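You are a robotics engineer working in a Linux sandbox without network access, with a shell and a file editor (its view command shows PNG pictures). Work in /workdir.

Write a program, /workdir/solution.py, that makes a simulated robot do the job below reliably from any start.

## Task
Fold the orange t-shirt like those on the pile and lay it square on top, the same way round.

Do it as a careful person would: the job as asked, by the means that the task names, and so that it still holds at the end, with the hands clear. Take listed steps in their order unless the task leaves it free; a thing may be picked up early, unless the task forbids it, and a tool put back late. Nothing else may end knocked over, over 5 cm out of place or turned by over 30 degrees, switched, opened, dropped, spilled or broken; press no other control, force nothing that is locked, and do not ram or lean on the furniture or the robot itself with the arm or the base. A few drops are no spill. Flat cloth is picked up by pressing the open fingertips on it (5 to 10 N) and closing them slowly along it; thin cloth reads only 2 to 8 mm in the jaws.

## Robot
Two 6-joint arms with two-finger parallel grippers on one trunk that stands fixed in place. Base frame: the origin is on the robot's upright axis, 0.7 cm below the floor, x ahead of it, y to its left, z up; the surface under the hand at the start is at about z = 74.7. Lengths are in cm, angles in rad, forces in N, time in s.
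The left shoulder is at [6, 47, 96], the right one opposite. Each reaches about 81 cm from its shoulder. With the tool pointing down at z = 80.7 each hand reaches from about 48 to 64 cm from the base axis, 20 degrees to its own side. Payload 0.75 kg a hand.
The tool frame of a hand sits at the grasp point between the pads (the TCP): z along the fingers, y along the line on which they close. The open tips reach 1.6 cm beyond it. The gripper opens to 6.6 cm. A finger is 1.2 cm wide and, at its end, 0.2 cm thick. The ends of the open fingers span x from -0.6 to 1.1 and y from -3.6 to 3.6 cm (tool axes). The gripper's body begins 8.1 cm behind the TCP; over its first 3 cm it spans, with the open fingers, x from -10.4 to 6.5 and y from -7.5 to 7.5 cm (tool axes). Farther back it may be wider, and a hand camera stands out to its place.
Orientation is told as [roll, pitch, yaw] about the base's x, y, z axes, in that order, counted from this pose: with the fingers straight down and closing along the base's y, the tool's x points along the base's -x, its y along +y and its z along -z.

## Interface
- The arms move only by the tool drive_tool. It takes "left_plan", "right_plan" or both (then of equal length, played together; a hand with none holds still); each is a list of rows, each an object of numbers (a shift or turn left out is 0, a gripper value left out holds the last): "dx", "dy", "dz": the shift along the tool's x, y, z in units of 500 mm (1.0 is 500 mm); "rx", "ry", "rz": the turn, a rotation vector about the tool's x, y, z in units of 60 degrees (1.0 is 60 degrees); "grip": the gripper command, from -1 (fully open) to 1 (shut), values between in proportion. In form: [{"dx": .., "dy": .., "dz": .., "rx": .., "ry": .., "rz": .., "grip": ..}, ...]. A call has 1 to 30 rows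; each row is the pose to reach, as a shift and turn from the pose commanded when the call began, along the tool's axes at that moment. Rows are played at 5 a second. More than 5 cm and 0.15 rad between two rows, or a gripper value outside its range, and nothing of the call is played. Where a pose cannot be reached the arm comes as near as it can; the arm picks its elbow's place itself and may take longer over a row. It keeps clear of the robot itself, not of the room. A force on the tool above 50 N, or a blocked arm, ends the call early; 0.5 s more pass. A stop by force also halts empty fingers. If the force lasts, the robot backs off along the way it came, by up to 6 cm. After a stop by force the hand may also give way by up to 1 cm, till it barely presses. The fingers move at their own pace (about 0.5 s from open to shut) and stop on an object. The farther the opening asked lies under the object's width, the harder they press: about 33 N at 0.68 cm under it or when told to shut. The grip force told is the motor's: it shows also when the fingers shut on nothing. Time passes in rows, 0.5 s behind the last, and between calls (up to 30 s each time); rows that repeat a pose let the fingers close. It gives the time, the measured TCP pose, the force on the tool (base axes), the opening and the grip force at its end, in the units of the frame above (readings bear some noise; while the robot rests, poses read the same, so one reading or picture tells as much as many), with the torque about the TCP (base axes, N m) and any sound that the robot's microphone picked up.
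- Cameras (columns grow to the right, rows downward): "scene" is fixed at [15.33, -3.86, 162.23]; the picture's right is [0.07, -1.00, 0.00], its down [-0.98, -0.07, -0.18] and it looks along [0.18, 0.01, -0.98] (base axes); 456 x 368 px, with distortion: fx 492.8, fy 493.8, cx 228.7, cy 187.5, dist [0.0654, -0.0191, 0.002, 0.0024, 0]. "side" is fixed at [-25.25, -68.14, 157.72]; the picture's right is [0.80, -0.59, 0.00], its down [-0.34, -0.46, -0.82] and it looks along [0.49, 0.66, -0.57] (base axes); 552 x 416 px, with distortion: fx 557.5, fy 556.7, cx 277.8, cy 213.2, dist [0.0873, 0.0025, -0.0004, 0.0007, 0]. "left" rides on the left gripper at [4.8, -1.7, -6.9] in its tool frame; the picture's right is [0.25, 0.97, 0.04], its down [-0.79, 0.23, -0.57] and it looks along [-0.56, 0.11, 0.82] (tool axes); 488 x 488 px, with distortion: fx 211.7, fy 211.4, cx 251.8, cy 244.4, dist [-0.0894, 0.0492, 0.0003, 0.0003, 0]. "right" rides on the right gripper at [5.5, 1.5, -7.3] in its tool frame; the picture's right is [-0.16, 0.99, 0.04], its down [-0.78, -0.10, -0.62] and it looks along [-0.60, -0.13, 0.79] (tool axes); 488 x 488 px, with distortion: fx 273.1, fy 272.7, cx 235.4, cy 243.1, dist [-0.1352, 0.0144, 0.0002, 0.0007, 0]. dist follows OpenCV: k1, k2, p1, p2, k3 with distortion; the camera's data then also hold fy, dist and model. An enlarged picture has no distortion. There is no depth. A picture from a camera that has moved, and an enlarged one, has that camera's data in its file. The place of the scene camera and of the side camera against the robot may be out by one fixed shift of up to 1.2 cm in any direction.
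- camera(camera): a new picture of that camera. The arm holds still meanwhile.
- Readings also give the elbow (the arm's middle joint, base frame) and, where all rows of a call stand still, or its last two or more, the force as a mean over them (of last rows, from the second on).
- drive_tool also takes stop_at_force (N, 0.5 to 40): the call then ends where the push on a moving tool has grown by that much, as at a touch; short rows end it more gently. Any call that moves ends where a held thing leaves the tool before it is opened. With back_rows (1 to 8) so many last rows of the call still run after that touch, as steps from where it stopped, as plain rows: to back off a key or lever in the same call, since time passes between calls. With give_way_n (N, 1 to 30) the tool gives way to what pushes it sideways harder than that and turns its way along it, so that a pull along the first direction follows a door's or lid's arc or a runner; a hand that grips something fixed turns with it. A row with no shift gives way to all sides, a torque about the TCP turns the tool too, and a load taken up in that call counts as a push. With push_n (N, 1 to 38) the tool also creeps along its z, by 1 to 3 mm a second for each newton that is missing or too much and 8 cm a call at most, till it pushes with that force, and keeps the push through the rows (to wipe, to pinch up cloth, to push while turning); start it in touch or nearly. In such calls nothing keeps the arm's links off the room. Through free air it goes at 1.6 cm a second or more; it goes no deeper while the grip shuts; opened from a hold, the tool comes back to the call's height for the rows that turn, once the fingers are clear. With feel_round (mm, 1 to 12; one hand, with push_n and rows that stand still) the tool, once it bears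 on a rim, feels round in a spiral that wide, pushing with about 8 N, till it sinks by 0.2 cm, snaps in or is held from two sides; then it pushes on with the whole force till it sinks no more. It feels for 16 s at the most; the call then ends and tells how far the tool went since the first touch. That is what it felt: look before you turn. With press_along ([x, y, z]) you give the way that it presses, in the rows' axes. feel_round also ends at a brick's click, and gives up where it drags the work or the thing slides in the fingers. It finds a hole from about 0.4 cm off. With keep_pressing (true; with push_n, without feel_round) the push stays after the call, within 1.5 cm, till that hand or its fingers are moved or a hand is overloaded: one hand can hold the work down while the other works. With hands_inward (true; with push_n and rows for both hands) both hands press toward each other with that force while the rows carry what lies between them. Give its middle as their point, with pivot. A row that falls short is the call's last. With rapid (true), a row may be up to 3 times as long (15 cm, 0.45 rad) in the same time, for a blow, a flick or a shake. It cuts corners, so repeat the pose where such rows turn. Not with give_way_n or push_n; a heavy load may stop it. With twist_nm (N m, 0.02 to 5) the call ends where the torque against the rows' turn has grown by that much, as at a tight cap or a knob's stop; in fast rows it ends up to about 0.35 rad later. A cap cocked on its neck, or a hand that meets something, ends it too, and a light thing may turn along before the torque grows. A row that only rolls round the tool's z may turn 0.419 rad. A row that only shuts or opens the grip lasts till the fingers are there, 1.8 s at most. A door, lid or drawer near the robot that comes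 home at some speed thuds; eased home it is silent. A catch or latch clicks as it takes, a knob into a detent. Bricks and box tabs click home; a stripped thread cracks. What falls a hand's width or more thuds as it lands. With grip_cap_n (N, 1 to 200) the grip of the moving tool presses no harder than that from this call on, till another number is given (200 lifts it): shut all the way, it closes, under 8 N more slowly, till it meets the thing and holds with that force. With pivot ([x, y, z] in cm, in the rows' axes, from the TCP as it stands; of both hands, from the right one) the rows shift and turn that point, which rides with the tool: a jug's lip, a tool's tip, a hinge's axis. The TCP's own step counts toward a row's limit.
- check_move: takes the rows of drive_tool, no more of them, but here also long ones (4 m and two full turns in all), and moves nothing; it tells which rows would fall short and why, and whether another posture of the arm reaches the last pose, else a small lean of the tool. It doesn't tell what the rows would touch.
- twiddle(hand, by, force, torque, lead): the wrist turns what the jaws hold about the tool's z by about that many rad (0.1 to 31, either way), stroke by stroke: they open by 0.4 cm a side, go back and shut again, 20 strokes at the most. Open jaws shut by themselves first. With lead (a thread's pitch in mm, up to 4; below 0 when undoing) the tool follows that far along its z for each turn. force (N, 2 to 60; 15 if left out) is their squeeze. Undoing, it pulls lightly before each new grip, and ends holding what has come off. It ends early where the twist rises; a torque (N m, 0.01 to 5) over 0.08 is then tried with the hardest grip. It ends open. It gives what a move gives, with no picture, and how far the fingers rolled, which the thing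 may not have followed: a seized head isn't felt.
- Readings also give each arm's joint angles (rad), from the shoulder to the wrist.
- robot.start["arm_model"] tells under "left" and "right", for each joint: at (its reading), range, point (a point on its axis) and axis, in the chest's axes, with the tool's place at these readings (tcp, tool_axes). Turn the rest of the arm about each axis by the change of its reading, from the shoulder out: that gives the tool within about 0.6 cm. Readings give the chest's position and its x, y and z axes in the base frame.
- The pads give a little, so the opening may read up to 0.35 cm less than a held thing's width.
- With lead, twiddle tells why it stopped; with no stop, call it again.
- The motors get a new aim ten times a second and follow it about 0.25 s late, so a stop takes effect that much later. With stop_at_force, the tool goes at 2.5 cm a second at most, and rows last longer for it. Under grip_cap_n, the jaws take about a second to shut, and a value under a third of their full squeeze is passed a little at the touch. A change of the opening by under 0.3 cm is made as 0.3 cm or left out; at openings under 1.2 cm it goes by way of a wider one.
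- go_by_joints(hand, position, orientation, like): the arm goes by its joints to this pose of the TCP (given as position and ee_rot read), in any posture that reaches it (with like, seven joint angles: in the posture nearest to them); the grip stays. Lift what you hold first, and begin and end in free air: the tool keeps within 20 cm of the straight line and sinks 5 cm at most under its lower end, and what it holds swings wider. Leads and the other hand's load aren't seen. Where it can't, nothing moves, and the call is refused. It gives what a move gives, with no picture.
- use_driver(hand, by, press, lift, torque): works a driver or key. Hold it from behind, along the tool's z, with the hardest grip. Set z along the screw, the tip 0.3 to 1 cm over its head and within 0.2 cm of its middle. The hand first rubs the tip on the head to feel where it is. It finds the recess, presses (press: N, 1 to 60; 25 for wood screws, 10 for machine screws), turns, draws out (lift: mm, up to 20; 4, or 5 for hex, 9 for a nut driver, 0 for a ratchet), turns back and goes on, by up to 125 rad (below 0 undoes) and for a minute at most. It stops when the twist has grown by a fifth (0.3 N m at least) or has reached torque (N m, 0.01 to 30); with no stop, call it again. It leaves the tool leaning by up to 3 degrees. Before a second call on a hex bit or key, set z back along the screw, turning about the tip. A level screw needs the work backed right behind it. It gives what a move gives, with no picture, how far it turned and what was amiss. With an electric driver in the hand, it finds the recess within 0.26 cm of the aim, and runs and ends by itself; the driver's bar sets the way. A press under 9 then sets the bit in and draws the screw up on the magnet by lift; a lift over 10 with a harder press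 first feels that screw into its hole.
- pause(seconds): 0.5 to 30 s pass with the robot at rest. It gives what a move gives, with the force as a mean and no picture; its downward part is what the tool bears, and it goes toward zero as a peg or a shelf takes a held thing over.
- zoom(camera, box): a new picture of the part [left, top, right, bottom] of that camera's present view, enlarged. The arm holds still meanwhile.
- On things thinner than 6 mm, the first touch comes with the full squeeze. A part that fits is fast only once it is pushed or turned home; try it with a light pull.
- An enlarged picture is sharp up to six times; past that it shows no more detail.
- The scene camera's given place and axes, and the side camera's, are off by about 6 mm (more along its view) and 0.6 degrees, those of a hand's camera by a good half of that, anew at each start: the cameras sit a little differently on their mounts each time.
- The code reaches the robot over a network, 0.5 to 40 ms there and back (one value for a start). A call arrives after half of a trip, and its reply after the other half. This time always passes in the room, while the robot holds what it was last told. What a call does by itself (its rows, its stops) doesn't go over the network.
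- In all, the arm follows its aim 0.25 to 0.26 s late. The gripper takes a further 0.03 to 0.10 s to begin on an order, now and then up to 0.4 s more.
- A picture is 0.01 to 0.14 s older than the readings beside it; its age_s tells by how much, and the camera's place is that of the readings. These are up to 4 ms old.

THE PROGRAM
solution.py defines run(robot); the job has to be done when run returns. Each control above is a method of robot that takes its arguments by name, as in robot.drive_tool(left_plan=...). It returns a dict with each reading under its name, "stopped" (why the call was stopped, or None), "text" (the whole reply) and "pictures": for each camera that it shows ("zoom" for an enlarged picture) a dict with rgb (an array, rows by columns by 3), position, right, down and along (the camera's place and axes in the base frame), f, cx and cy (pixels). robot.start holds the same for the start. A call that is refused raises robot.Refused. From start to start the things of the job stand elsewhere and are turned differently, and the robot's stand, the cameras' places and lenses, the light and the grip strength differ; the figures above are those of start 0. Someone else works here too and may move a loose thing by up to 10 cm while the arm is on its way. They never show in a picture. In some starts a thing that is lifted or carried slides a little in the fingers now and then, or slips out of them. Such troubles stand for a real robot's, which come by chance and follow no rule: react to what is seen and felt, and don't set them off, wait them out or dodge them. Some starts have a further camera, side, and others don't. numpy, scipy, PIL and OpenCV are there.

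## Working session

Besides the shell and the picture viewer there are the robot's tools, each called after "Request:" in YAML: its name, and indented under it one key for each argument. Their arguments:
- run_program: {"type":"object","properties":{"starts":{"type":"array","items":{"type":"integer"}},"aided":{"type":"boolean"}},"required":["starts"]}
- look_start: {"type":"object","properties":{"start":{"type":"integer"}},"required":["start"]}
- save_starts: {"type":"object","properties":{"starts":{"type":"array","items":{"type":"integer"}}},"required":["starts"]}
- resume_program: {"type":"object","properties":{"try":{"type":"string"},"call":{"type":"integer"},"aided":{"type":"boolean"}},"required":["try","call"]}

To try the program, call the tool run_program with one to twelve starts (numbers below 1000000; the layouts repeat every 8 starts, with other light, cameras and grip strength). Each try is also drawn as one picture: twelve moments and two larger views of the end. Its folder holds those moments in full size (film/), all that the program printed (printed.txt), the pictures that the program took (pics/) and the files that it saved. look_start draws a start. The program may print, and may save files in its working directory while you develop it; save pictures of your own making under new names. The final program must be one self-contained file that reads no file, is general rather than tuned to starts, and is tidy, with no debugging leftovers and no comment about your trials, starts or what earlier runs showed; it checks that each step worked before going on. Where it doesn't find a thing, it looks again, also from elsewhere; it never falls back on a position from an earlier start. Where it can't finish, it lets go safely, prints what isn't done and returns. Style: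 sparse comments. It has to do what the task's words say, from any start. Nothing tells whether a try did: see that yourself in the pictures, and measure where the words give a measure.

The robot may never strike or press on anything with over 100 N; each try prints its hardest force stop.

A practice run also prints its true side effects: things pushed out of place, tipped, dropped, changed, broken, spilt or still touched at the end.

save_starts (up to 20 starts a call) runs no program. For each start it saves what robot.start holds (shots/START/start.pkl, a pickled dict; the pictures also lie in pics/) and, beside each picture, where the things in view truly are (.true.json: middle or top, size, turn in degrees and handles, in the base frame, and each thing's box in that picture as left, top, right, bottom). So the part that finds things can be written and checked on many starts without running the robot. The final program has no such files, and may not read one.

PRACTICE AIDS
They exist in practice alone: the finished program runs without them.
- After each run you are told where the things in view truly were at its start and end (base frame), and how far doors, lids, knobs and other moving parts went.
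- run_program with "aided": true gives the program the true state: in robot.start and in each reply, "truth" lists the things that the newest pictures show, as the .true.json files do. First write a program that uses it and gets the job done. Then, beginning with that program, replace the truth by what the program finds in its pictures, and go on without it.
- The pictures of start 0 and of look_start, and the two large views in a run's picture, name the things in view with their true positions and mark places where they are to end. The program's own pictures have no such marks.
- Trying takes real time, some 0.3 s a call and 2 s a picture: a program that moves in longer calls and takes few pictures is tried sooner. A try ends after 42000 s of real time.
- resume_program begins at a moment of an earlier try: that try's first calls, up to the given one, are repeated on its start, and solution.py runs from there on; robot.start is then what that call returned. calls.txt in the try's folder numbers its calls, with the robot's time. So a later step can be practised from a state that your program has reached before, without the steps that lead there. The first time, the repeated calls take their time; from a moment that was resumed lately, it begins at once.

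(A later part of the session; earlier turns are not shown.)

```bash
cd /workdir/dev; cat build.sh exp.py known.py shim.py mkknown.py callno.py summ.sh lg.sh ed.py t_full.py mock.py | cut -c1-260
```

```text
#!/bin/bash
cd /workdir/dev
for f in "$@"; do cat $f.py; echo; echo; done > ../solution.py
python3 -m py_compile ../solution.py && wc -l ../solution.py; rm -rf ../__pycache__
def main(robot):
    job, sight = begin(robot); L, R = job.hands; rig = job.rig; z = job.z
    job.hem_lays = 1
    job.advance(sight)
    job.snap('end', 'scene', at(job.pile.centre, z + 7), 32)
    job.park([R]); job.watch(L, (44, 20, 88), at(job.pile.centre, z + 6)); job.snap('end', 'left', at(job.pile.centre, z + 6), 32)
def begin(robot, covered=False):
    job = Job(robot); job.covered = covered
    job.table = np.array([[10.65, -66.34], [71.57, -73.91], [85.09, 34.78], [24.16, 42.35]]); job.top = polygon(job.table); job.z = 74.020; job.rig.floor = job.z - .6
    job.pile = Block([46.55, -44.95], -1.4106, 21.91, 20.69, 5.00); p = Block([46.55, -44.95], -1.4106, 21.91, 20.69, 5.00); job.home = Pose(*p.centre, p.angle)
    job.known = V = job.shoot(PILE_STATIONS)
    for v, e in zip(V, [[-0.0156, 0.0106, -0.008, 0.3273, 1.0813, 0.292], [-0.0318, 0.0254, 0.0198, 0.09, -0.0699, 0.3713], [0.0531, -0.0202, -0.0018, -0.1502, 0.2476, -0.4101], [-0.0341, 0.0192, 0.0167, -0.1463, -0.1497, 0.2532], [0.0489, -0.021, 0.005, -0.04
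    return job, job.interpret(V, 'survey')
class Shim:
    def __init__(self, robot):
        self._r = robot
        self.start = {'chest position': [0, 0, 96], **robot.start}
        self.start['arm_model'] = {n: {'point': [None, [6, 47 * s, 0]]} for n, s in (('left', 1), ('right', -1))}
        self.start['pictures'] = {k: {'rgb': np.zeros(s)} for k, s in (('scene', (368, 456)), ('left', (488, 488)), ('right', (488, 488)), ('side', (416, 552)))}
        log('start keys', list(robot.start))
    def __getattr__(self, k): return getattr(self._r, k)


def run(robot):
    try: main(Shim(robot))
    except Exception:
        import traceback; log(traceback.format_exc()); print(traceback.format_exc()[-150:])
    pickle.dump(TRACK, open('track.pkl', 'wb')); log('real', time.time() - T0)
import sys,glob,pickle,numpy as np
# known.py for resumes: mkknown.py RUN start [look]
d=glob.glob(f'/workdir/runs/{sys.argv[1]}_*start{sys.argv[2]}')[0]
s=pickle.load(open(glob.glob(d+'/look01*.pkl')[0],'rb')); p=s['pile']
q=pickle.load(open(glob.glob(d+'/look%02d*.pkl'%int(sys.argv[3]))[0],'rb'))['pile']
blk=lambda p:'Block(%s, %.4f, %.2f, %.2f, %.2f)'%(np.round(p['centre'],2).tolist(),p['angle'],p['length'],p['width'],p['height'])
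open('/workdir/dev/known.py','w').write(f'''def begin(robot, covered=False):
    job = Job(robot); job.covered = covered
    job.table = np.array({s['table'].round(2).tolist()}); job.top = polygon(job.table); job.z = {s['z']:.3f}; job.rig.floor = job.z - .6
    job.pile = {blk(q)}; p = {blk(p)}; job.home = Pose(*p.centre, p.angle)
    job.known = V = job.shoot(PILE_STATIONS)
    for v, e in zip(V, {[np.round(v[2],4).tolist() for v in s['views']]}): v.error = np.array(e); v.find_grain(job.z)
    return job, job.interpret(V, 'survey')
''')
import sys,glob,re
# the call after which each full look's last picture was taken
d=glob.glob(f'/workdir/runs/{sys.argv[1]}_*start{sys.argv[2]}')[0]
C=[l.split() for l in open(d+'/calls.txt')]; s=''.join({'zoom':'z','drive_tool':'d','go_by_joints':'j','camera':'c'}.get(c[3],'?') for c in C)
looks=[l.split()[1:3] for l in open(d+'/log.txt') if l.startswith('LOOK') and l.split()[2] not in ('trail','face','drawn')]
M=list(re.finditer('zzzz(dzzzz){3}',s))[-len(looks):]
print(' '.join(f'{n}{t}:{C[m.start()-1][0]}' for (n,t),m in zip(looks,M)))
#!/bin/bash
for k in $(ls -d /workdir/runs/$1*); do echo $(basename $k | sed 's/.*start//'): $(awk '/^LOOK/{if ($3=="open"||$3=="survey") printf "%s ", $5; else if ($3!="trail" && $3!="face" && $3!="drawn") printf "%s ", $3} /^DO /{printf "%s ", ($2=="loosen")?"L":($2=="l
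#!/bin/bash
grep -v " 1[12][0-9]\.\] err\|^ snap\|^start keys\|^VAR" /workdir/runs/$1*/log.txt | cut -c1-${2:-200}
def sub(f,a,b):
    f='/workdir/dev/'+f; s=open(f).read(); assert s.count(a)==1,(f,a,s.count(a)); open(f,'w').write(s.replace(a,b))
import sys; sys.path.insert(0,'/workdir/dev')
from mock import *
ns=load(); J=ns['Job']
H=ns['HALF']; F=np.vstack([H,H[::-1]*[1,-1]])
A=F.copy(); A[:,1]=A[:,1].clip(None,9.5); B=A.copy(); B[:,1]=B[:,1].clip(-9.5); P=B.copy(); P[:,0]=P[:,0].clip(-22.6); T=F.copy(); T[:,0]=T[:,0].clip(None,-14)
D=np.vstack([H[:7],[[-14,-26.3]],H[2::-1]*[1,-1]])
PILES=list(zip([(49.4,-36.4),(48.4,-26.4),(41.8,-33.2),(47,-44.6),(38.6,-38),(53.8,-19.7),(50.9,-34.5),(42.7,-45.1)], [24,-36,41,-83,48,-2,18,33]))
def state(poly):
    m.shapes=[(np.array(poly,float),ORANGE)] if poly is not None else []; m.tee=dict(name='orange t-shirt',top_z=76,corners=[[0,0,0]],own_corners=[],neck=[49,39,0],lies_open=.5)
def after(name,then):
    f=getattr(J,name)
    def g(self,*a,**k):
        r=f(self,*a,**k); then(self,*a); return r
    setattr(J,name,g)
after('trail',lambda s,h,*a: state(np.array([[40,-6],[48,6],[46,24],[34,24],[33,6]])*[1,h.side]))
def taut(s):
    m.n+=1; state(place((D-D[6])*[1,-1],[28.5,-26],.65) if m.n==1 else place(T,[14.5,0],np.pi))
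after('lay_taut',taut)
def hem(s):
    m.k+=1; state(place(F,[73,m.y],m.a))
    if m.k==1: m.shapes.append((np.array([[58+4*np.cos(a),4*np.sin(a)] for a in np.arange(0,6.2,.3)]),(160,200,80)))
after('lay_by_hem',hem)
f0=J.look
def lk(self,tag,*a):
    m.tag=tag
    if tag=='across': state([[27,-5],[57,-5],[56,25],[28,25]])
    return f0(self,tag,*a)
J.look=lk
S=np.array([[0,9.5],[-20,9.5],[-44,17],[-46.6,10]]); S=np.vstack([S,S[::-1]*[1,-1]])
after('fold_sleeve',lambda s,*a: state(place(S,[73,m.y],m.a)))
after('fold_corners',lambda s,*a: state(place(B,[73,m.y],m.a)))
after('fold_hem',lambda s,*a: state(place(P,[60,m.y],m.a)))
def sl(self,hand,p,*a):
    if hand.side<0: a,b=p; m.pile=(b.origin-2*ns['unit'](b.origin-a.origin),b.angle)
def tw(self,p,g,spin): b=ns['Pose'](*g,p.angle+.8*spin); state(place(P,b.world([11.3,0]),b.angle))
after('tow',tw)
after('slide',sl)
def mp(self,l):
    f1(self,l); m.j+=1; return (1,2*(k%3-1)) if m.j==1 else (0,0)
f1=J.misplacement; J.misplacement=mp
after('lay_on_pile',lambda s,*a: (state(None),setattr(m,'load',2 if m.again else 9),setattr(m,'again',1)))
ns['relief']=lambda *a: np.zeros((192,192))+m.load
def rel(s):
    if m.load==9 and s.count>m.c0+0 and 'clear' in m.tag: m.load=0; state(place(F,[73,m.y],m.a))
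after('release',rel)
after('push_pile',lambda s,*a: setattr(m,'pile',(s.pile.centre*1.,s.pile.angle)))
for k in map(int,sys.argv[1]):
    print('layout',k); m=Mock(); m.n=m.k=m.j=m.load=m.c0=0; m.again=k!=2; m.y=2*(k%3-1); m.a=.04*(k%3-1); m.pile=np.array(PILES[k][0]),np.radians(PILES[k][1]); state([[40,0],[56,2],[58,18],[42,20]]); ns['run'](m)
"""Kinematic stand-in for the robot: only for catching Python errors and refused rows."""
import pickle, numpy as np, cv2, os, sys
from scipy.spatial.transform import Rotation as Rot
DOWN = np.diag([-1., 1., -1.])
sys.path.insert(0,'/workdir/dev'); from ik import ik, LIM
import traceback
def where(): return [f'{f.name}:{f.lineno}' for f in traceback.extract_stack() if f.filename=='solution.py' and f.name not in ('play','move','carry','run','main','steer')]
class Refused(Exception): pass
class Mock:
    Refused = Refused
    def __init__(self, k=0):
        self.start = pickle.load(open(f'/workdir/shots/{k}/start.pkl', 'rb')); s = self.start
        self.z = 74.2; self.clock = 0
        self.pose = {h: [np.array(s[h + '_position']), Rot.from_euler('xyz', s[h + '_ee_rot']).as_matrix() @ DOWN, -1.] for h in ('left', 'right')}
        self.mount = {}; self.q = {h: ik(h, *self.pose[h][:2]) for h in self.pose}; self.said = set()
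        for h in self.pose:
            p, R, _ = self.pose[h]; c = s['pictures'][h]
            self.mount[h] = {k: R.T @ (np.array(c[k]) - (p if k == 'position' else 0)) for k in ('position', 'right', 'down', 'along')}
        rng = np.random.default_rng(0); n = cv2.GaussianBlur(rng.normal(size=(1200, 1800)).astype('f4'), (0, 0), 9, sigmaY=2.); n /= n.std()
        self.wood = (np.array([200, 170, 120]) * (1 + .05 * n[..., None])).astype('f4')
        self.wood[~self.poly([[22, -60], [80, -60], [80, 48], [22, 48]])] = 60
        self.pile = np.array([48., -36]), .4
        self.shapes = []; self.tee = None; self.on_release = lambda: None
    def say(self, *a):
        k = (a[0], a[1], str(where()))
        if k not in self.said: self.said.add(k); print(*a, where())
    def px(self, p): return ((np.array([110, 90]) - np.asarray(p, float)) * 10)[..., ::-1]
    def poly(self, p):
        m = np.zeros((1200, 1800), 'u1'); cv2.fillPoly(m, [self.px(p).astype('i4')], 1); return m > 0
    def reply(self, **kw):
        r = dict(stopped=None, text='', clock=self.clock); r.update(kw)
        for h, (p, R, g) in self.pose.items():
            q = p.copy(); q[2] = max(q[2], self.z + 1.6 * -R[2, 2])
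            r.update({h + '_position': q.tolist(), h + '_ee_rot': Rot.from_matrix(R @ DOWN.T).as_euler('xyz').tolist(), h + '_finger_gap': max(.6, 3.3 * (1 - g)), h + '_contact_force': [0, 0, 0], h + '_joint angles': list(self.q[h] * (-1 if h == 'left' else 1)
        return r
    def drive_tool(self, left_plan=None, right_plan=None, **o):
        stopped = None; released = False
        if left_plan and right_plan: assert len(left_plan) == len(right_plan)
        for h, plan in (('left', left_plan), ('right', right_plan)):
            if not plan: continue
            assert 1 <= len(plan) <= 30
            p0, R0, g0 = self.pose[h]; sh = np.array([6, 47 if h == 'left' else -47, 96]); k = 3 if o.get('rapid') else 1
            for row in plan:
                p = p0 + R0 @ np.array([row['dx'], row['dy'], row['dz']]) * 50; R = R0 @ Rot.from_rotvec(np.array([row['rx'], row['ry'], row['rz']]) * np.pi / 3).as_matrix()
                assert np.linalg.norm(p - self.pose[h][0]) <= 5 * k and Rot.from_matrix(R.T @ self.pose[h][1]).magnitude() <= (.419 if np.allclose(p, self.pose[h][0], atol=1e-6) and np.allclose(R[:, 2], self.pose[h][1][:, 2], atol=1e-6) else .15 * k) and abs(r
                if np.linalg.norm(p - 20 * R[:, 2] - sh) > 60.2: self.say('out of reach', h, p)
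                q = ik(h, p, R, self.q[h]); bad = (q < LIM[:, 0] + .02) | (q > LIM[:, 1] - [0, 0, 0, .1, .05, .1]) | (abs(q) > 2.95)
                if bad[[0, 1, 3, 4, 5]].any(): self.say('limit', h, np.flatnonzero(bad) + 1, p.round(), q.round(2))
                if abs(q[4]) < .2: self.say('singular', h, p.round(), q.round(2))
                if abs(q - self.q[h]).max() > .6: self.say('fast', h, p.round(), q.round(2))
                self.q[h] = q
                self.pose[h] = [p, R, row['grip']]
                if o.get('stop_at_force') and p[2] < self.z + 1.6: stopped = 'force'; break
            released |= g0 > .9 and self.pose[h][2] < .5
        self.clock += len(left_plan or right_plan) * .2 + .5
        if released: self.on_release()
        return self.reply(stopped=stopped)
    def go_by_joints(self, hand, position, orientation):
        self.pose[hand][:2] = np.array(position), Rot.from_euler('xyz', orientation).as_matrix() @ DOWN; self.q[hand] = ik(hand, *self.pose[hand][:2]); return self.reply()
    def zoom(self, camera, box):
        c = dict(self.start['pictures'][camera])
        if camera in self.pose:
            p, R, _ = self.pose[camera]; c.update({k: R @ v + (p if k == 'position' else 0) for k, v in self.mount[camera].items()})
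        w, h = 2 * (box[2] - box[0]), 2 * (box[3] - box[1]); f, cx, cy = 2 * c['f'], 2 * (c['cx'] - box[0]), 2 * (c['cy'] - box[1])
        u, v = np.meshgrid(np.arange(w), np.arange(h)); d = ((u - cx) / f)[..., None] * np.array(c['right']) + ((v - cy) / f)[..., None] * np.array(c['down']) + np.array(c['along']); e = np.array(c['position'])
        def hit(z): return e[:2] + d[..., :2] * ((z - e[2]) / np.minimum(d[..., 2], -.01))[..., None]
        tex = self.wood.copy()
        for pts, col in self.shapes: tex[self.poly(pts)] = col
        q = self.px(hit(self.z)).astype('f4'); rgb = cv2.remap(tex, q[..., 0], q[..., 1], cv2.INTER_LINEAR, borderValue=(60, 60, 60))
        ce, a = self.pile; A = np.array([[np.cos(a), np.sin(a)], [-np.sin(a), np.cos(a)]])
        for hh in (0, 1.4, 2.8, 4.2, 5.6):
            l = (hit(self.z + hh) - ce) @ A.T; rgb[(abs(l) < [10.8, 9.7]).all(-1)] = (200, 105, 45)
        rgb[np.linalg.norm(l - [-3.6, 0], axis=-1) < 4.3] = (160, 200, 80)
        out = dict(rgb=rgb.clip(0, 255).astype('u1'), f=f, cx=cx, cy=cy, **{k: c[k] for k in ('position', 'right', 'down', 'along')})
        return self.reply(pictures={'zoom': out}, truth=[self.tee] if self.tee else [])
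    def camera(self, camera):
        r = self.zoom(camera, [0, 0, 244, 244]); r['pictures'][camera] = r['pictures']['zoom']; return r
ORANGE = (200, 105, 45)
HALF = np.array([[0, 5.5], [-3.5, 15], [-9, 23.5], [-17, 19], [-15, 15.5], [-43, 16]]); FLAT = np.vstack([HALF, HALF[::-1] * [1, -1]])
DIAG = np.vstack([HALF, [[-15, -16], [-9, -23.5], [-3.5, -15], [0, -5.5]]])
def place(p, xy, a): return np.array(p) @ np.array([[np.cos(a), np.sin(a)], [-np.sin(a), np.cos(a)]]) + xy
def load():
    os.makedirs('/tmp/mock', exist_ok=True); os.chdir('/tmp/mock'); ns = {}; exec(compile(open('/workdir/solution.py').read(), 'solution.py', 'exec'), ns); return ns
```

```bash
cd /workdir/dev; cat summ.sh; ./summ.sh 048; ls /workdir/runs | tail -14; grep -n -A22 "^held" /workdir/runs/048*start99/log.txt | cut -c1-200 | head -80
```

```text
#!/bin/bash
for k in $(ls -d /workdir/runs/$1*); do echo $(basename $k | sed 's/.*start//'): $(awk '/^LOOK/{if ($3=="open"||$3=="survey") printf "%s ", $5; else if ($3!="trail" && $3!="face" && $3!="drawn") printf "%s ", $3} /^DO /{printf "%s ", ($2=="loosen")?"L":($2=="lay_taut")?"C":($2=="open_out")?"H":$2} /^SETBACK|^MISSED|^FAILED|^DONE|Error/{printf "[%s] ", $0} /^real/{printf "%.0fmin", $2/60}' $k/log.txt); done
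100: 317 room L 438 L 1069 C 1345 H 1659 H 1598 H 1591 C 1281 C 1322 H 1700 fold half strip packet packet packet lain lain top [SETBACK the shirt sticks out from the pile] clear clear 236 [FAILED out of time] 107min
101: 312 room room L 651 L 1269 H across 1738 fold half strip packet packet packet lain [SETBACK the print does not show on top] clear 301 [FAILED out of time] 80min
102: 274 room L 467 L 1254 H across 1576 H 1600 fold half strip packet packet packet [SETBACK the shirt is not folded to size] 518 room L 403 L 1487 [FAILED out of time] 81min
103: 257 L [SETBACK a hand has no hold of the cloth] 247 L 472 L 1177 C 1230 H across 1622 fold half strip [SETBACK the sides are not folded to width] 948 L 529 L 1097 L 1034 [FAILED out of time] 78min
104: 301 room L 527 L 1272 L 1098 C 1211 H across 1611 fold [SETBACK a hand has no hold of the cloth] 1555 H 1652 fold [SETBACK a hand has no hold of the cloth] 1227 L 649 L 1225 [FAILED out of time] 71min
105: 353 room L 319 L 1089 C 1215 H 1513 H across 1549 H 1592 H 1620 L 866 L 1298 H 1736 [FAILED out of time] 75min
106: 328 room L 447 L 1053 C 1215 H 1550 H 1498 fold half [MISSED] half strip packet packet packet lain top [SETBACK the shirt sticks out from the pile] clear clear 251 [FAILED out of time] 84min
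107: 275 L 419 L 1333 L 1310 L 1257 H across 1653 fold half strip packet packet [SETBACK the shirt is not folded to size] 504 room L 420 [FAILED out of time] 75min
96: 302 room L 602 L 1116 L 1073 C 1253 H across 1725 fold half strip packet packet packet lain top pushed pushed [DONE] 92min
97: 372 room L 623 L 915 L 1027 C 1248 H 1678 fold half [SETBACK a sleeve is not folded in] 849 C 1207 H 1642 fold half strip packet packet packet [MISSED] packet [MISSED] packet lain lain [SETBACK the print does not show on top] clear 311 [FAILED out of time] 109min
98: 337 room L 536 L 1111 L 1043 C 983 C 1061 L 788 L [SETBACK a hand has no hold of the cloth] 303 L 514 L 1120 L 1066 [FAILED out of time] 74min
99: 277 L 450 L 1079 C 1247 H across 1657 fold half strip packet packet packet [MISSED] packet [MISSED] packet [MISSED] [SETBACK the hands do not get all layers of the folded shirt] 490 room L [SETBACK a hand has no hold of the cloth] 475 [FAILED out of time] 74min
046_start91
047_start91
048_start100
048_start101
048_start102
048_start103
048_start104
048_start105
048_start106
048_start107
048_start96
048_start97
048_start98
048_start99
382:held 7.500000000000002 [ 9.83 -9.53]
383-  l t428.1 (5s) cmd [31.2 35.6 81.4] err [-0.6 -0.3 -0.2] F [-2.  -1.3  4. ] gap 6.55 
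384-  r t428.1 (5s) cmd [33.8 10.7 81.4] err [-0.3 -0.7 -1.3] F [-4.4 -6.6  4.6] gap 6.58 
385-  l t428.9 (1s) cmd [31.9 34.4 78.8] err [-0.5  0.1 -0. ] F [-2.3  0.4  2.2] gap 6.55 
386-  r t428.9 (1s) cmd [34.  12.8 79.9] err [-0.2 -0.7 -1.3] F [-5.  -7.7  3. ] gap 6.58 
387-  l t430.8 (8s) cmd [31.6 34.3 77.8] err [-0. -0. -0.] F [-1.5 -2.   3. ] gap 6.53 
388-  r t430.8 (8s) cmd [34.6 13.6 77.8] err [-0. -0. -0.] F [ 6.2 10.9 -2.6] gap 6.53 
389-  ! stopped in row 8 (left hand): the force on the tool passed its limit at 65 N (the readings are from after the stop); the commanded pose is now the measured one ['stopped in row 8 (left hand): 
390-tips [([0.1, 11.6], np.float64(-0.1)), ([1.0, -10.1], np.float64(-0.1))]
391- snap slid [[27.5, 25.8, 74.3], [29.4, 18.5, 74.6], [37.0, 19.1, 74.9], [36.0, 25.7, 74.5]] [28.6, 22.9, 74.2] [6.53, 6.53]
392- snap slid [[27.5, 25.8, 74.3], [29.4, 18.5, 74.6], [37.0, 19.1, 74.9], [36.0, 25.7, 74.5]] [28.6, 22.9, 74.2] [6.53, 6.53]
393- snap slid [[27.5, 25.8, 74.3], [29.4, 18.5, 74.6], [37.0, 19.1, 74.9], [36.0, 25.7, 74.5]] [28.6, 22.9, 74.2] [6.53, 6.53]
394-  l t433.8 (53s) cmd [32.1 31.4 76.3] err [-0.   0.1 -0.2] F [1. 0. 1.] gap 0.72 
395-  r t433.8 (53s) cmd [33.5 15.4 77.6] err [ 0.2 -0.9 -0.7] F [-2.9 -6.1 -0.1] gap 0.29 
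396-tips [([0.5, 7.6], np.float64(0.5)), ([0.3, -7.7], np.float64(1.5))]
397- snap shut [[27.9, 25.8, 74.3], [29.4, 18.6, 74.6], [37.0, 19.1, 74.9], [36.0, 26.0, 74.4]] [28.7, 23.1, 74.2] [0.72, 0.29]
398- snap shut [[27.9, 25.8, 74.3], [29.4, 18.6, 74.6], [37.0, 19.1, 74.9], [36.0, 26.0, 74.4]] [28.7, 23.1, 74.2] [0.72, 0.29]
399- snap shut [[27.9, 25.8, 74.3], [29.4, 18.6, 74.6], [37.0, 19.1, 74.9], [36.0, 26.0, 74.4]] [28.7, 23.1, 74.2] [0.72, 0.29]
400-MISSED
401-  l t437.0 (60s) cmd [31.7 35.5 77.9] err [-0.2 -0.2 -0.1] F [-2.8 -1.7  1. ] gap 6.60 
402-  r t437.0 (60s) cmd [34.  11.3 79.2] err [-0.4 -0.2 -0.9] F [ 5.6  8.3 -5.3] gap 6.55 
403-tips [([0.3, 12.6], np.float64(-0.0)), ([-0.2, -12.5], np.float64(0.4))]
404-  l t442.9 (4s) cmd [ 30.  45. 112.] err [-0.4 -0.1 -0.7] F [-0.7 -0.9 -3.3] gap 6.60 
--
415:held 7.400000000000002 [10.47 -9.83]
416-  l t456.3 (6s) cmd [31.2 35.8 81.4] err [-0.4 -0.2 -0.3] F [-2.  -0.5  3.9] gap 6.60 
417-  r t456.3 (6s) cmd [34.   9.9 81.4] err [-0.1 -0.8 -1.3] F [-4.4 -6.3  4.7] gap 6.55 
418-  l t457.0 (2s) cmd [31.7 34.4 78.9] err [-0.3  0.1 -0.2] F [-2.1  0.   2.2] gap 6.60 
419-  r t457.0 (2s) cmd [33.9 12.2 79.9] err [-0.3 -0.6 -1.4] F [-5.8 -6.8  4.6] gap 6.55 
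420-  l t459.0 (2s) cmd [31.5 34.4 77.8] err [-0. -0. -0.] F [-1.3 -1.5  2.8] gap 6.55 
421-  r t459.0 (2s) cmd [34.6 12.9 77.8] err [-0. -0. -0.] F [ 5.5 10.3 -2.9] gap 6.50 
422-  ! stopped in row 8 (left hand): the force on the tool passed its limit at 61 N (the readings are from after the stop); the commanded pose is now the measured one ['stopped in row 8 (left hand): 
423-tips [([0.0, 12.0], np.float64(-0.1)), ([0.9, -10.5], np.float64(-0.0))]
424- snap slid [[27.6, 25.9, 74.3], [29.4, 18.0, 74.6], [36.9, 18.6, 74.9], [35.9, 25.8, 74.5]] [28.5, 22.7, 74.2] [6.55, 6.5]
425- snap slid [[27.6, 25.9, 74.3], [29.4, 18.0, 74.6], [36.9, 18.6, 74.9], [35.9, 25.8, 74.5]] [28.5, 22.7, 74.2] [6.55, 6.5]
426- snap slid [[27.6, 25.9, 74.3], [29.4, 18.0, 74.6], [36.9, 18.6, 74.9], [35.9, 25.8, 74.5]] [28.5, 22.7, 74.2] [6.55, 6.5]
427-  l t461.5 (44s) cmd [32.  31.5 76.4] err [ 0.1  0.2 -0.3] F [ 2.3  0.2 -0.1] gap 0.82 
428-  r t461.5 (44s) cmd [33.8 14.7 77.7] err [ 0.1 -0.7 -0.7] F [-2.8 -5.7  0.1] gap 0.29 
429-tips [([0.4, 8.2], np.float64(0.6)), ([0.4, -8.1], np.float64(1.6))]
430- snap shut [[27.8, 26.1, 74.3], [29.4, 18.2, 74.5], [36.9, 18.6, 74.9], [36.0, 25.9, 74.4]] [28.7, 22.9, 74.2] [0.82, 0.29]
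431- snap shut [[27.8, 26.1, 74.3], [29.4, 18.2, 74.5], [36.9, 18.6, 74.9], [36.0, 25.9, 74.4]] [28.7, 22.9, 74.2] [0.82, 0.29]
432- snap shut [[27.8, 26.1, 74.3], [29.4, 18.2, 74.5], [36.9, 18.6, 74.9], [36.0, 25.9, 74.4]] [28.7, 22.9, 74.2] [0.82, 0.29]
433-MISSED
434-  l t464.8 (67s) cmd [31.5 35.6 78.1] err [-0.2 -0.2 -0. ] F [-1.2 -2.1  2.9] gap 6.60 
435-  r t464.8 (67s) cmd [34.3 10.6 79.3] err [-0.5 -0.2 -0.9] F [ 5.5  7.2 -5.4] gap 6.60 
436-tips [([0.1, 13.1], np.float64(0.1)), ([-0.2, -13.0], np.float64(0.5))]
437-  l t470.5 (5s) cmd [ 30.  45. 112.] err [-0.2 -0.3 -0.6] F [-0.9 -0.9 -3.4] gap 6.60 
--
448:held 7.499999999999998 [10.53 -9.93]
449-  l t483.1 (7s) cmd [31.1 35.8 81.4] err [-0.4 -0.  -0.2] F [-1.8 -0.6  3. ] gap 6.60 
450-  r t483.1 (7s) cmd [33.9  9.8 81.4] err [-0.2 -0.5 -1.3] F [-3.8 -6.2  4.3] gap 6.60 
451-  l t483.8 (2s) cmd [31.7 34.3 78.8] err [-0.5  0.2 -0.1] F [-1.3 -0.7  3.1] gap 6.60 
452-  r t483.8 (2s) cmd [34.  11.8 79.9] err [-0.3 -0.5 -1.3] F [-5.3 -7.7  3.3] gap 6.60 
453-  l t485.5 (2s) cmd [31.4 34.4 77.8] err [-0. -0. -0.] F [-1.2 -2.8  3.5] gap 6.55 
454-  r t485.5 (2s) cmd [34.6 12.5 77.9] err [-0. -0. -0.] F [ 6.1  9.8 -2.1] gap 6.55 
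455-  ! stopped in row 7 (left hand): the force on the tool passed its limit at 64 N (the readings are from after the stop); the commanded pose is now the measured one ['stopped in row 7 (left hand): 
456-tips [([0.1, 12.0], np.float64(-0.1)), ([0.9, -10.9], np.float64(-0.0))]
457- snap slid [[27.7, 25.9, 74.3], [29.4, 18.0, 74.6], [36.9, 18.5, 74.9], [35.9, 25.8, 74.5]] [28.6, 22.7, 74.2] [6.55, 6.55]
458- snap slid [[27.7, 25.9, 74.3], [29.4, 18.0, 74.6], [36.9, 18.5, 74.9], [35.9, 25.8, 74.5]] [28.6, 22.7, 74.2] [6.55, 6.55]
459- snap slid [[27.7, 25.9, 74.3], [29.4, 18.0, 74.6], [36.9, 18.5, 74.9], [35.9, 25.8, 74.5]] [28.6, 22.7, 74.2] [6.55, 6.55]
460-  l t487.9 (46s) cmd [32.  31.5 76.3] err [ 0.2  0.1 -0.2] F [ 3.3  0.1 -0.2] gap 0.79 
461-  r t487.9 (46s) cmd [33.8 14.4 77.6] err [ 0.2 -0.7 -0.4] F [-3.2 -6.2  0.9] gap 0.29 
462-tips [([0.7, 8.1], np.float64(0.6)), ([0.5, -8.3], np.float64(1.8))]
463- snap shut [[28.0, 26.2, 74.3], [29.5, 18.3, 74.5], [36.9, 18.6, 74.9], [36.1, 26.0, 74.4]] [28.8, 23.0, 74.2] [0.79, 0.29]
464- snap shut [[28.0, 26.2, 74.3], [29.5, 18.3, 74.5], [36.9, 18.6, 74.9], [36.1, 26.0, 74.4]] [28.8, 23.0, 74.2] [0.79, 0.29]
465- snap shut [[28.0, 26.2, 74.3], [29.5, 18.3, 74.5], [36.9, 18.6, 74.9], [36.1, 26.0, 74.4]] [28.8, 23.0, 74.2] [0.79, 0.29]
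466-MISSED
467-  l t491.2 (48s) cmd [31.6 35.6 78. ] err [-0.1 -0.2 -0.1] F [-1.1 -1.1  3.7] gap 6.60 
468-  r t491.2 (48s) cmd [34.3 10.3 79.2] err [-0.3 -0.3 -0.9] F [ 5.7  7.6 -5.7] gap 6.60 
469-tips [([0.4, 13.1], np.float64(-0.0)), ([-0.0, -13.3], np.float64(0.4))]
470-SETBACK the hands do not get all layers of the folded shirt
```

```bash
cd /workdir/dev; grep -n -A75 "^held" /workdir/runs/048*start96/log.txt | cut -c1-220 | head -100
```

```text
428:held 6.999999999999998 [  9.97 -10.93]
429-  l t489.8 (4s) cmd [31.9 36.8 82.1] err [-0.5 -0.2 -0.2] F [-1.5 -0.1  3.7] gap 6.60 
430-  r t489.8 (4s) cmd [33.1 10.3 82.1] err [-0.4 -0.6 -1.5] F [-4.8 -6.6  3.4] gap 6.60 
431-  l t490.8 (1s) cmd [32.5 35.5 79.5] err [-0.6  0.  -0.3] F [-3.3 -0.1  3.8] gap 6.60 
432-  r t490.8 (1s) cmd [33.4 12.3 80.8] err [-0.2 -0.6 -1.4] F [-5.5 -7.6  3. ] gap 6.60 
433-  l t493.7 (40s) cmd [32.8 29.  78.3] err [-0.1  0.3 -0.2] F [-1.4  0.7  2.9] gap 6.60 
434-  r t493.7 (40s) cmd [32.9 18.6 79.4] err [ 0.7 -1.  -1.2] F [ -4.4 -11.3   6.2] gap 6.60 
435-tips [([0.4, 6.2], np.float64(-0.5)), ([0.8, -6.4], np.float64(-0.4))]
436- snap slid [[27.6, 26.4, 75.3], [29.9, 18.4, 77.0], [37.4, 24.0, 77.0], [47.9, 26.6, 76.3]] [28.7, 24.8, 75.1] [6.6, 6.6]
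437- snap slid [[27.6, 26.4, 75.3], [29.9, 18.4, 77.0], [37.4, 24.0, 77.0], [47.9, 26.6, 76.3]] [28.7, 24.8, 75.1] [6.6, 6.6]
438- snap slid [[27.6, 26.4, 75.3], [29.9, 18.4, 77.0], [37.4, 24.0, 77.0], [47.9, 26.6, 76.3]] [28.7, 24.8, 75.1] [6.6, 6.6]
439-  l t496.4 (96s) cmd [32.7 32.  77.3] err [-0.4 -0.2 -0.4] F [ 2.3 -4.1  0.8] gap 0.59 
440-  r t496.4 (96s) cmd [33.1 15.6 78.4] err [-0.6 -0.3 -1.9] F [0.5 3.9 0.3] gap 0.76 
441-tips [([0.1, 7.4], np.float64(0.7)), ([-0.5, -7.5], np.float64(0.2))]
442- snap shut [[27.5, 27.3, 75.2], [29.1, 16.9, 75.9], [35.9, 23.7, 76.7], [47.2, 26.3, 76.3]] [28.7, 24.9, 75.0] [0.59, 0.76]
443- snap shut [[27.5, 27.3, 75.2], [29.1, 16.9, 75.9], [35.9, 23.7, 76.7], [47.2, 26.3, 76.3]] [28.7, 24.9, 75.0] [0.59, 0.76]
444- snap shut [[27.5, 27.3, 75.2], [29.1, 16.9, 75.9], [35.9, 23.7, 76.7], [47.2, 26.3, 76.3]] [28.7, 24.9, 75.0] [0.59, 0.76]
445-  l t498.4 (81s) cmd [32.3 32.2 81.8] err [-0.5 -0.7 -0.6] F [ 4.1 -4.5 -6.1] gap 0.53 
446-  r t498.4 (81s) cmd [33.1 14.9 81.8] err [-1.6  0.2 -2.3] F [ 4.8 12.9 -5.3] gap 0.73 
447-  l t501.9 (138s) cmd [ 39.8  32.7 106.7] err [-0.5 -0.7 -1.2] F [ 1.7 -4.4 -4. ] gap 0.53 
448-  r t501.9 (138s) cmd [ 40.6  15.1 106.7] err [-1.4  0.9 -3.9] F [-1.6  1.9 -3.3] gap 0.73 
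449-span 14.899999999999999 13.446676390697947
450-  l t505.8 (144s) cmd [ 27.8  -7.1 104.8] err [-0.9 -0.1 -0.9] F [-3.6 -0.1 -1. ] gap 0.53 
451-  r t505.8 (144s) cmd [ 26.4 -24.6 104.8] err [-0.5  0.7 -0.4] F [ 4.2 11.1 -0.6] gap 0.73 
452-  l t507.6 (63s) cmd [28.7 -7.  96.7] err [-1.4 -0.7 -0.2] F [ 0.6 -8.6  2.5] gap 0.53 
453-  r t507.6 (63s) cmd [ 26.8 -25.3  96.2] err [-0.6  0.6 -0. ] F [0.  8.4 3.1] gap 0.73 
454-  l t508.5 (52s) cmd [29.2 -6.4 95.9] err [-1.6 -0.9 -0.1] F [  0.  -11.2   3.4] gap 0.53 
455-  r t508.5 (52s) cmd [ 26.9 -25.2  95.8] err [-0.6  0.6 -0. ] F [1.1 8.9 2.4] gap 0.73 
456-  l t510.4 (95s) cmd [38.4 -7.  95.9] err [-2.1 -0.9 -0.7] F [-6.7 -0.6  0.1] gap 0.53 
457-  r t510.4 (95s) cmd [ 35.9 -25.9  95.9] err [-1.4  1.1 -0.5] F [-5.6  8.3 -1.3] gap 0.73 
458-  l t512.1 (84s) cmd [44.9 -7.6 91.6] err [-2.1 -1.2 -1. ] F [-9.   1.1  1.4] gap 0.53 
459-  r t512.1 (84s) cmd [ 42.8 -26.9  91.4] err [-1.4  1.4 -0.6] F [-6.8  6.6  0.1] gap 0.73 
460-  l t514.0 (86s) cmd [48.  -7.6 83.6] err [-2.2 -1.4 -0.9] F [-10.5   2.6   4.1] gap 0.53 
461-  r t514.0 (86s) cmd [ 45.9 -27.5  83.2] err [-1.6  1.8 -0.4] F [-6.1  7.   2. ] gap 0.73 
462-  l t514.7 (29s) cmd [48.1 -7.4 83.5] err [-2.2 -1.6 -0.8] F [-0.8 -6.   2.4] gap 0.53 
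463-  r t514.7 (29s) cmd [ 46.  -27.8  82.9] err [-1.6  2.  -0.3] F [-7.1  8.4  2.9] gap 0.73 
464- snap lain [[50.3, -14.4, 84.2], [49.6, -23.9, 84.5], [43.1, -17.3, 79.8], [32.2, -12.0, 81.1]] [48.7, -15.6, 85.2] [0.53, 0.73]
465- snap lain [[50.3, -14.4, 84.1], [49.6, -23.9, 84.5], [43.1, -17.3, 79.8], [32.2, -12.0, 81.1]] [48.7, -15.6, 85.2] [0.53, 0.73]
466- snap lain [[50.3, -14.4, 84.1], [49.6, -23.9, 84.5], [43.1, -17.3, 79.8], [32.2, -12.0, 81.1]] [48.7, -15.6, 85.2] [0.53, 0.73]
467-LOOK 29 lain area 0 [[50.3, -14.4, 84.1], [49.6, -23.9, 84.5], [43.1, -17.3, 79.8], [32.2, -12.0, 81.2]] [48.7, -15.6, 85.2] 0.24 real 5019
468- slabs [[40.0, -16.6], [40.3, -17.1], [41.1, -16.5]]
469- true [[-8.8, -10.3], [10.3, -9.8], [10.5, 8.4], [-10.2, 9.6]] pile [[-8.9, -9.5], [8.9, -9.6], [11.9, 8.4], [-9.4, 9.1]] neck [8.58 1.73] thick 6.0
470-overhang [[0.5, 0.7, 1.0, 0.4], [1.9, 1.7, 1.8, 1.8], [1.7, 1.3, 0.5, 2.9], [0.8, 1.7, 1.8, 1.4]] lime [[-3.1, 0.2]]
471-  l t517.9 (79s) cmd [48.2 -1.5 84.6] err [-0.5  0.1 -2.7] F [ 9.5 -7.4 -3.7] gap 3.04 
472-  r t517.9 (79s) cmd [ 45.1 -33.6  84.1] err [-0.3  0.2 -1.1] F [ 7.4  0.6 -4.6] gap 3.04 
473-  l t521.5 (8s) cmd [42.  -0.4 98.7] err [-0.4  0.2 -2.7] F [ 1.5 -0.5 -4.3] gap 3.04 
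474-  r t521.5 (8s) cmd [ 39.2 -33.7  98.7] err [-0.4  0.1 -1.3] F [-0.6  0.9 -4.4] gap 3.04 
475-  l t526.6 (4s) cmd [ 30.  45. 112.] err [ 0.2 -0.4 -0.3] F [ 5.  -0.2  3.8] gap 6.60 
476-  r t526.6 (4s) cmd [ 30. -45. 112.] err [ 0.   0.  -0.9] F [-0.4  0.5 -3.9] gap 6.60 
477-  l t528.6 (1s) cmd [ 34.  21. 119.] err [ 0.2 -0.  -0.7] F [-6.5  6.  -7.9] gap 6.60 
478-  r t528.6 (1s) cmd [ 34. -21. 119.] err [ 0.1 -0.2 -0.6] F [-6.7 -6.  -7.8] gap 6.60 
479-  l t529.9 (1s) cmd [ 37.5  20.  120. ] err [ 0.2  0.  -0.7] F [-5.3  5.1 -6.8] gap 6.60 
480-  r t529.9 (1s) cmd [ 37.5 -20.  120. ] err [ 0.1 -0.2 -0.7] F [-7.5 -7.3 -9.9] gap 6.60 
481-  l t531.1 (1s) cmd [ 41.  19. 120.] err [ 0.4 -0.1 -0.6] F [ 4.6 -3.2  6.2] gap 6.60 
482-  r t531.1 (1s) cmd [ 41. -19. 120.] err [ 0.1 -0.1 -0.5] F [3.3 2.7 5.3] gap 6.60 
483-follow 0.6929510155316607 22.30314945104792 20.126055882141305 8.398560375730524
484-LOOK 30 top area 0 [[52.2, -13.3, 82.7], [50.6, -22.1, 82.1], [43.1, -16.9, 79.9], [32.1, -11.7, 81.1]] [51.0, -14.6, 81.8] 0.27 real 5123
485- slabs [[40.0, -16.6], [40.3, -17.1], [41.1, -16.5]]
486- true [[-8.7, -10.1], [12.8, -9.5], [12.7, 9.3], [-10.5, 9.8]] pile [[-8.9, -9.5], [8.9, -9.6], [11.9, 8.4], [-9.4, 9.2]] neck [10.79  2.92] thick 3.3
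487-overhang [[0.7, 0.9, 1.6, 2.8], [1.3, 1.1, 1.7, 1.4], [1.4, 1.5, 0.8, 2.0], [0.0, -2.1, -1.2, -0.6]] lime [[-3.0, 1.0], [-3.2, 1.2], [-3.3, 1.2], [-3.3, 1.1]]
488-CHECK 2.756981856120424 [-3.25  1.12] 2.999999999999999 4.95
489-push [ 40.14 -16.97] -5 to [ 49.47 -36.88] 25 fingers [-4.01  9.54] -90 16 right 16
490-  r t540.0 (26s) cmd [37.2 -3.8 80.6] err [-0.2 -0.3 -0.5] F [-0.9 -0.4  3.2] gap 6.60 
491-  r t540.8 (21s) cmd [37.4 -3.5 78.1] err [-0.4 -0.6 -0.9] F [ -8.2 -12.7   2.7] gap 6.60 
492-  r t541.6 (22s) cmd [37.6 -3.2 78.5] err [-0.4 -0.5 -1.2] F [ -7.  -10.9   1.2] gap 6.60 
493-  r t545.6 (106s) cmd [ 42.2 -30.8  78.8] err [-0.7  0.2 -1.1] F [ 3.5  3.4 -4.5] gap 6.60 
494-  r t546.4 (24s) cmd [ 42.9 -31.   78.7] err [-1.   0.1 -0.8] F [-4.9 -2.4 -0.3] gap 6.60 
495-  r t547.1 (17s) cmd [ 43.2 -30.9  78.4] err [-0.9  0.1 -0.6] F [-6.3 -3.   1.7] gap 6.60 
496-  r t548.6 (36s) cmd [ 40.8 -27.6  94.4] err [-0.4 -0.4 -1.6] F [-1.6 -0.1 -3.7] gap 6.60 
497-  l t552.5 (11s) cmd [ 30.  45. 112.] err [ 0.2 -0.1 -0.3] F [ 4.3 -0.7  4.1] gap 6.60 
498-  r t552.5 (11s) cmd [ 30. -45. 112.] err [-0.   0.2 -0.9] F [-1.5 -0.1 -3.4] gap 6.60 
499-  l t554.6 (2s) cmd [ 34.  21. 119.] err [-0.1  0.1 -0.8] F [-6.6  5.9 -7.8] gap 6.60 
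500-  r t554.6 (2s) cmd [ 34. -21. 119.] err [ 0.2 -0.2 -0.7] F [-6.5 -7.6 -7.9] gap 6.60 
501-  l t555.9 (1s) cmd [ 37.5  20.  120. ] err [-0.1 -0.  -0.8] F [-7.6  6.8 -9.2] gap 6.60 
502-  r t555.9 (1s) cmd [ 37.5 -20.  120. ] err [ 0.2 -0.1 -0.8] F [-7.5 -7.6 -9.1] gap 6.60 
503-  l t557.1 (1s) cmd [ 41.  19. 120.] err [ 0.1 -0.  -0.5] F [-2.2  2.5 -0.1] gap 6.60 
```

```bash
cd /workdir; for d in runs/04[0-8]_* runs/03[5-9]_*; do awk -v d=$(basename $d) '/^LOOK/{if($3=="open"||$3=="survey"){a=$5;b=""}} /^BODY/{b=$0} /^SIDES/{s=$0} /^DO /{ if(p!=""){print p, "->", a, $2; p=""}; if($2=="lay_taut" && b!=""){sub(/.*fit/,"fit",b); p=d" "a" "substr(b,1,42)" nsides " gsub(/False\)/,"",s)} }' $d/log.txt; done | sort -k4
```

```text
041_start86 1074 fit 0.56 surplus 21 [17.26 11.08] [4.38 8. nsides 1 -> 1246 open_out
048_start105 1089 fit 0.57 surplus 27 [16.15 10.84] [8.61 2. nsides 1 -> 1215 open_out
040_start70 1029 fit 0.58 surplus 12 [ 9.73 18.09] [12.1    nsides 1 -> 1258 open_out
041_start91 1151 fit 0.58 surplus 12 [17.17  7.77] [5.53 3. nsides 1 -> 1258 open_out
048_start98 1043 fit 0.58 surplus 18 [25.59 22.92] [13.15 1 nsides 1 -> 983 lay_taut
041_start91 1210 fit 0.58 surplus 37 [15.85 10.07] [8.21 0. nsides 1 -> 1270 open_out
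041_start83 1242 fit 0.59 surplus 31 [17.12 12.58] [7.87 1. nsides 1 -> 1209 open_out
041_start95 1128 fit 0.62 surplus 20 [ 6.28 16.86] [4.07 6. nsides 1 -> 1257 open_out
040_start74 1100 fit 0.63 surplus 14 [21.36 21.18] [ 8.95 1 nsides 1 -> 1088 loosen
048_start99 1079 fit 0.63 surplus 16 [17.4  11.56] [6.15 6. nsides 1 -> 1247 open_out
041_start82 1068 fit 0.64 surplus 0 [16.66  5.1 ] [3.43 6.0 nsides 1 -> 1248 open_out
041_start88 948 fit 0.66 surplus 0 [ 7.44 16.43] [3.41 8.2 nsides 2 -> 1206 open_out
048_start98 983 fit 0.66 surplus 10 [27.64 21.21] [14.9  1 nsides 1 -> 1061 loosen
035_start53 1604 fit 0.77 surplus 5 [19.63 25.8 ] [-1.16 -0 nsides 1 -> 1274 lay_taut
035_start53 1504 fit 0.78 surplus 1 [20.2  25.36] [2.94 2.8 nsides 1 -> 1309 open_out
035_start56 1073 fit 0.78 surplus 5 [16.85  8.2 ] [8.04 2.5 nsides 1 -> 1216 open_out
048_start100 1281 fit 0.82 surplus 8 [18.79 28.25] [8.59 9.7 nsides 2 -> 1322 open_out
040_start74 1191 fit 0.83 surplus 28 [27.07 24.01] [12.3  1 nsides 2 -> 1230 open_out
040_start69 1720 fit 0.85 surplus 30 [25.36 25.81] [ 0.1 -1 nsides 2 -> 1623 lay_taut
035_start58 1635 fit 0.92 surplus 1 [24.29 20.63] [-0.01 -1 nsides 1 -> 1259 open_out
041_start82 1470 fit 0.94 surplus 9 [23.83 20.21] [3.95 3.7 nsides 1 -> 1206 open_out
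035_start57 1645 fit 0.98 surplus 3 [20.82 21.45] [-0.76 -0 nsides 1 -> 1319 open_out
048_start100 1591 fit 0.99 surplus 0 [17.53 24.25] [-0.41  1 nsides 1 -> 1281 lay_taut
035_start48 1584 fit 1.00 surplus 0 [21.79 21.84] [0.65 0.7 nsides 0 -> 1232 open_out
```

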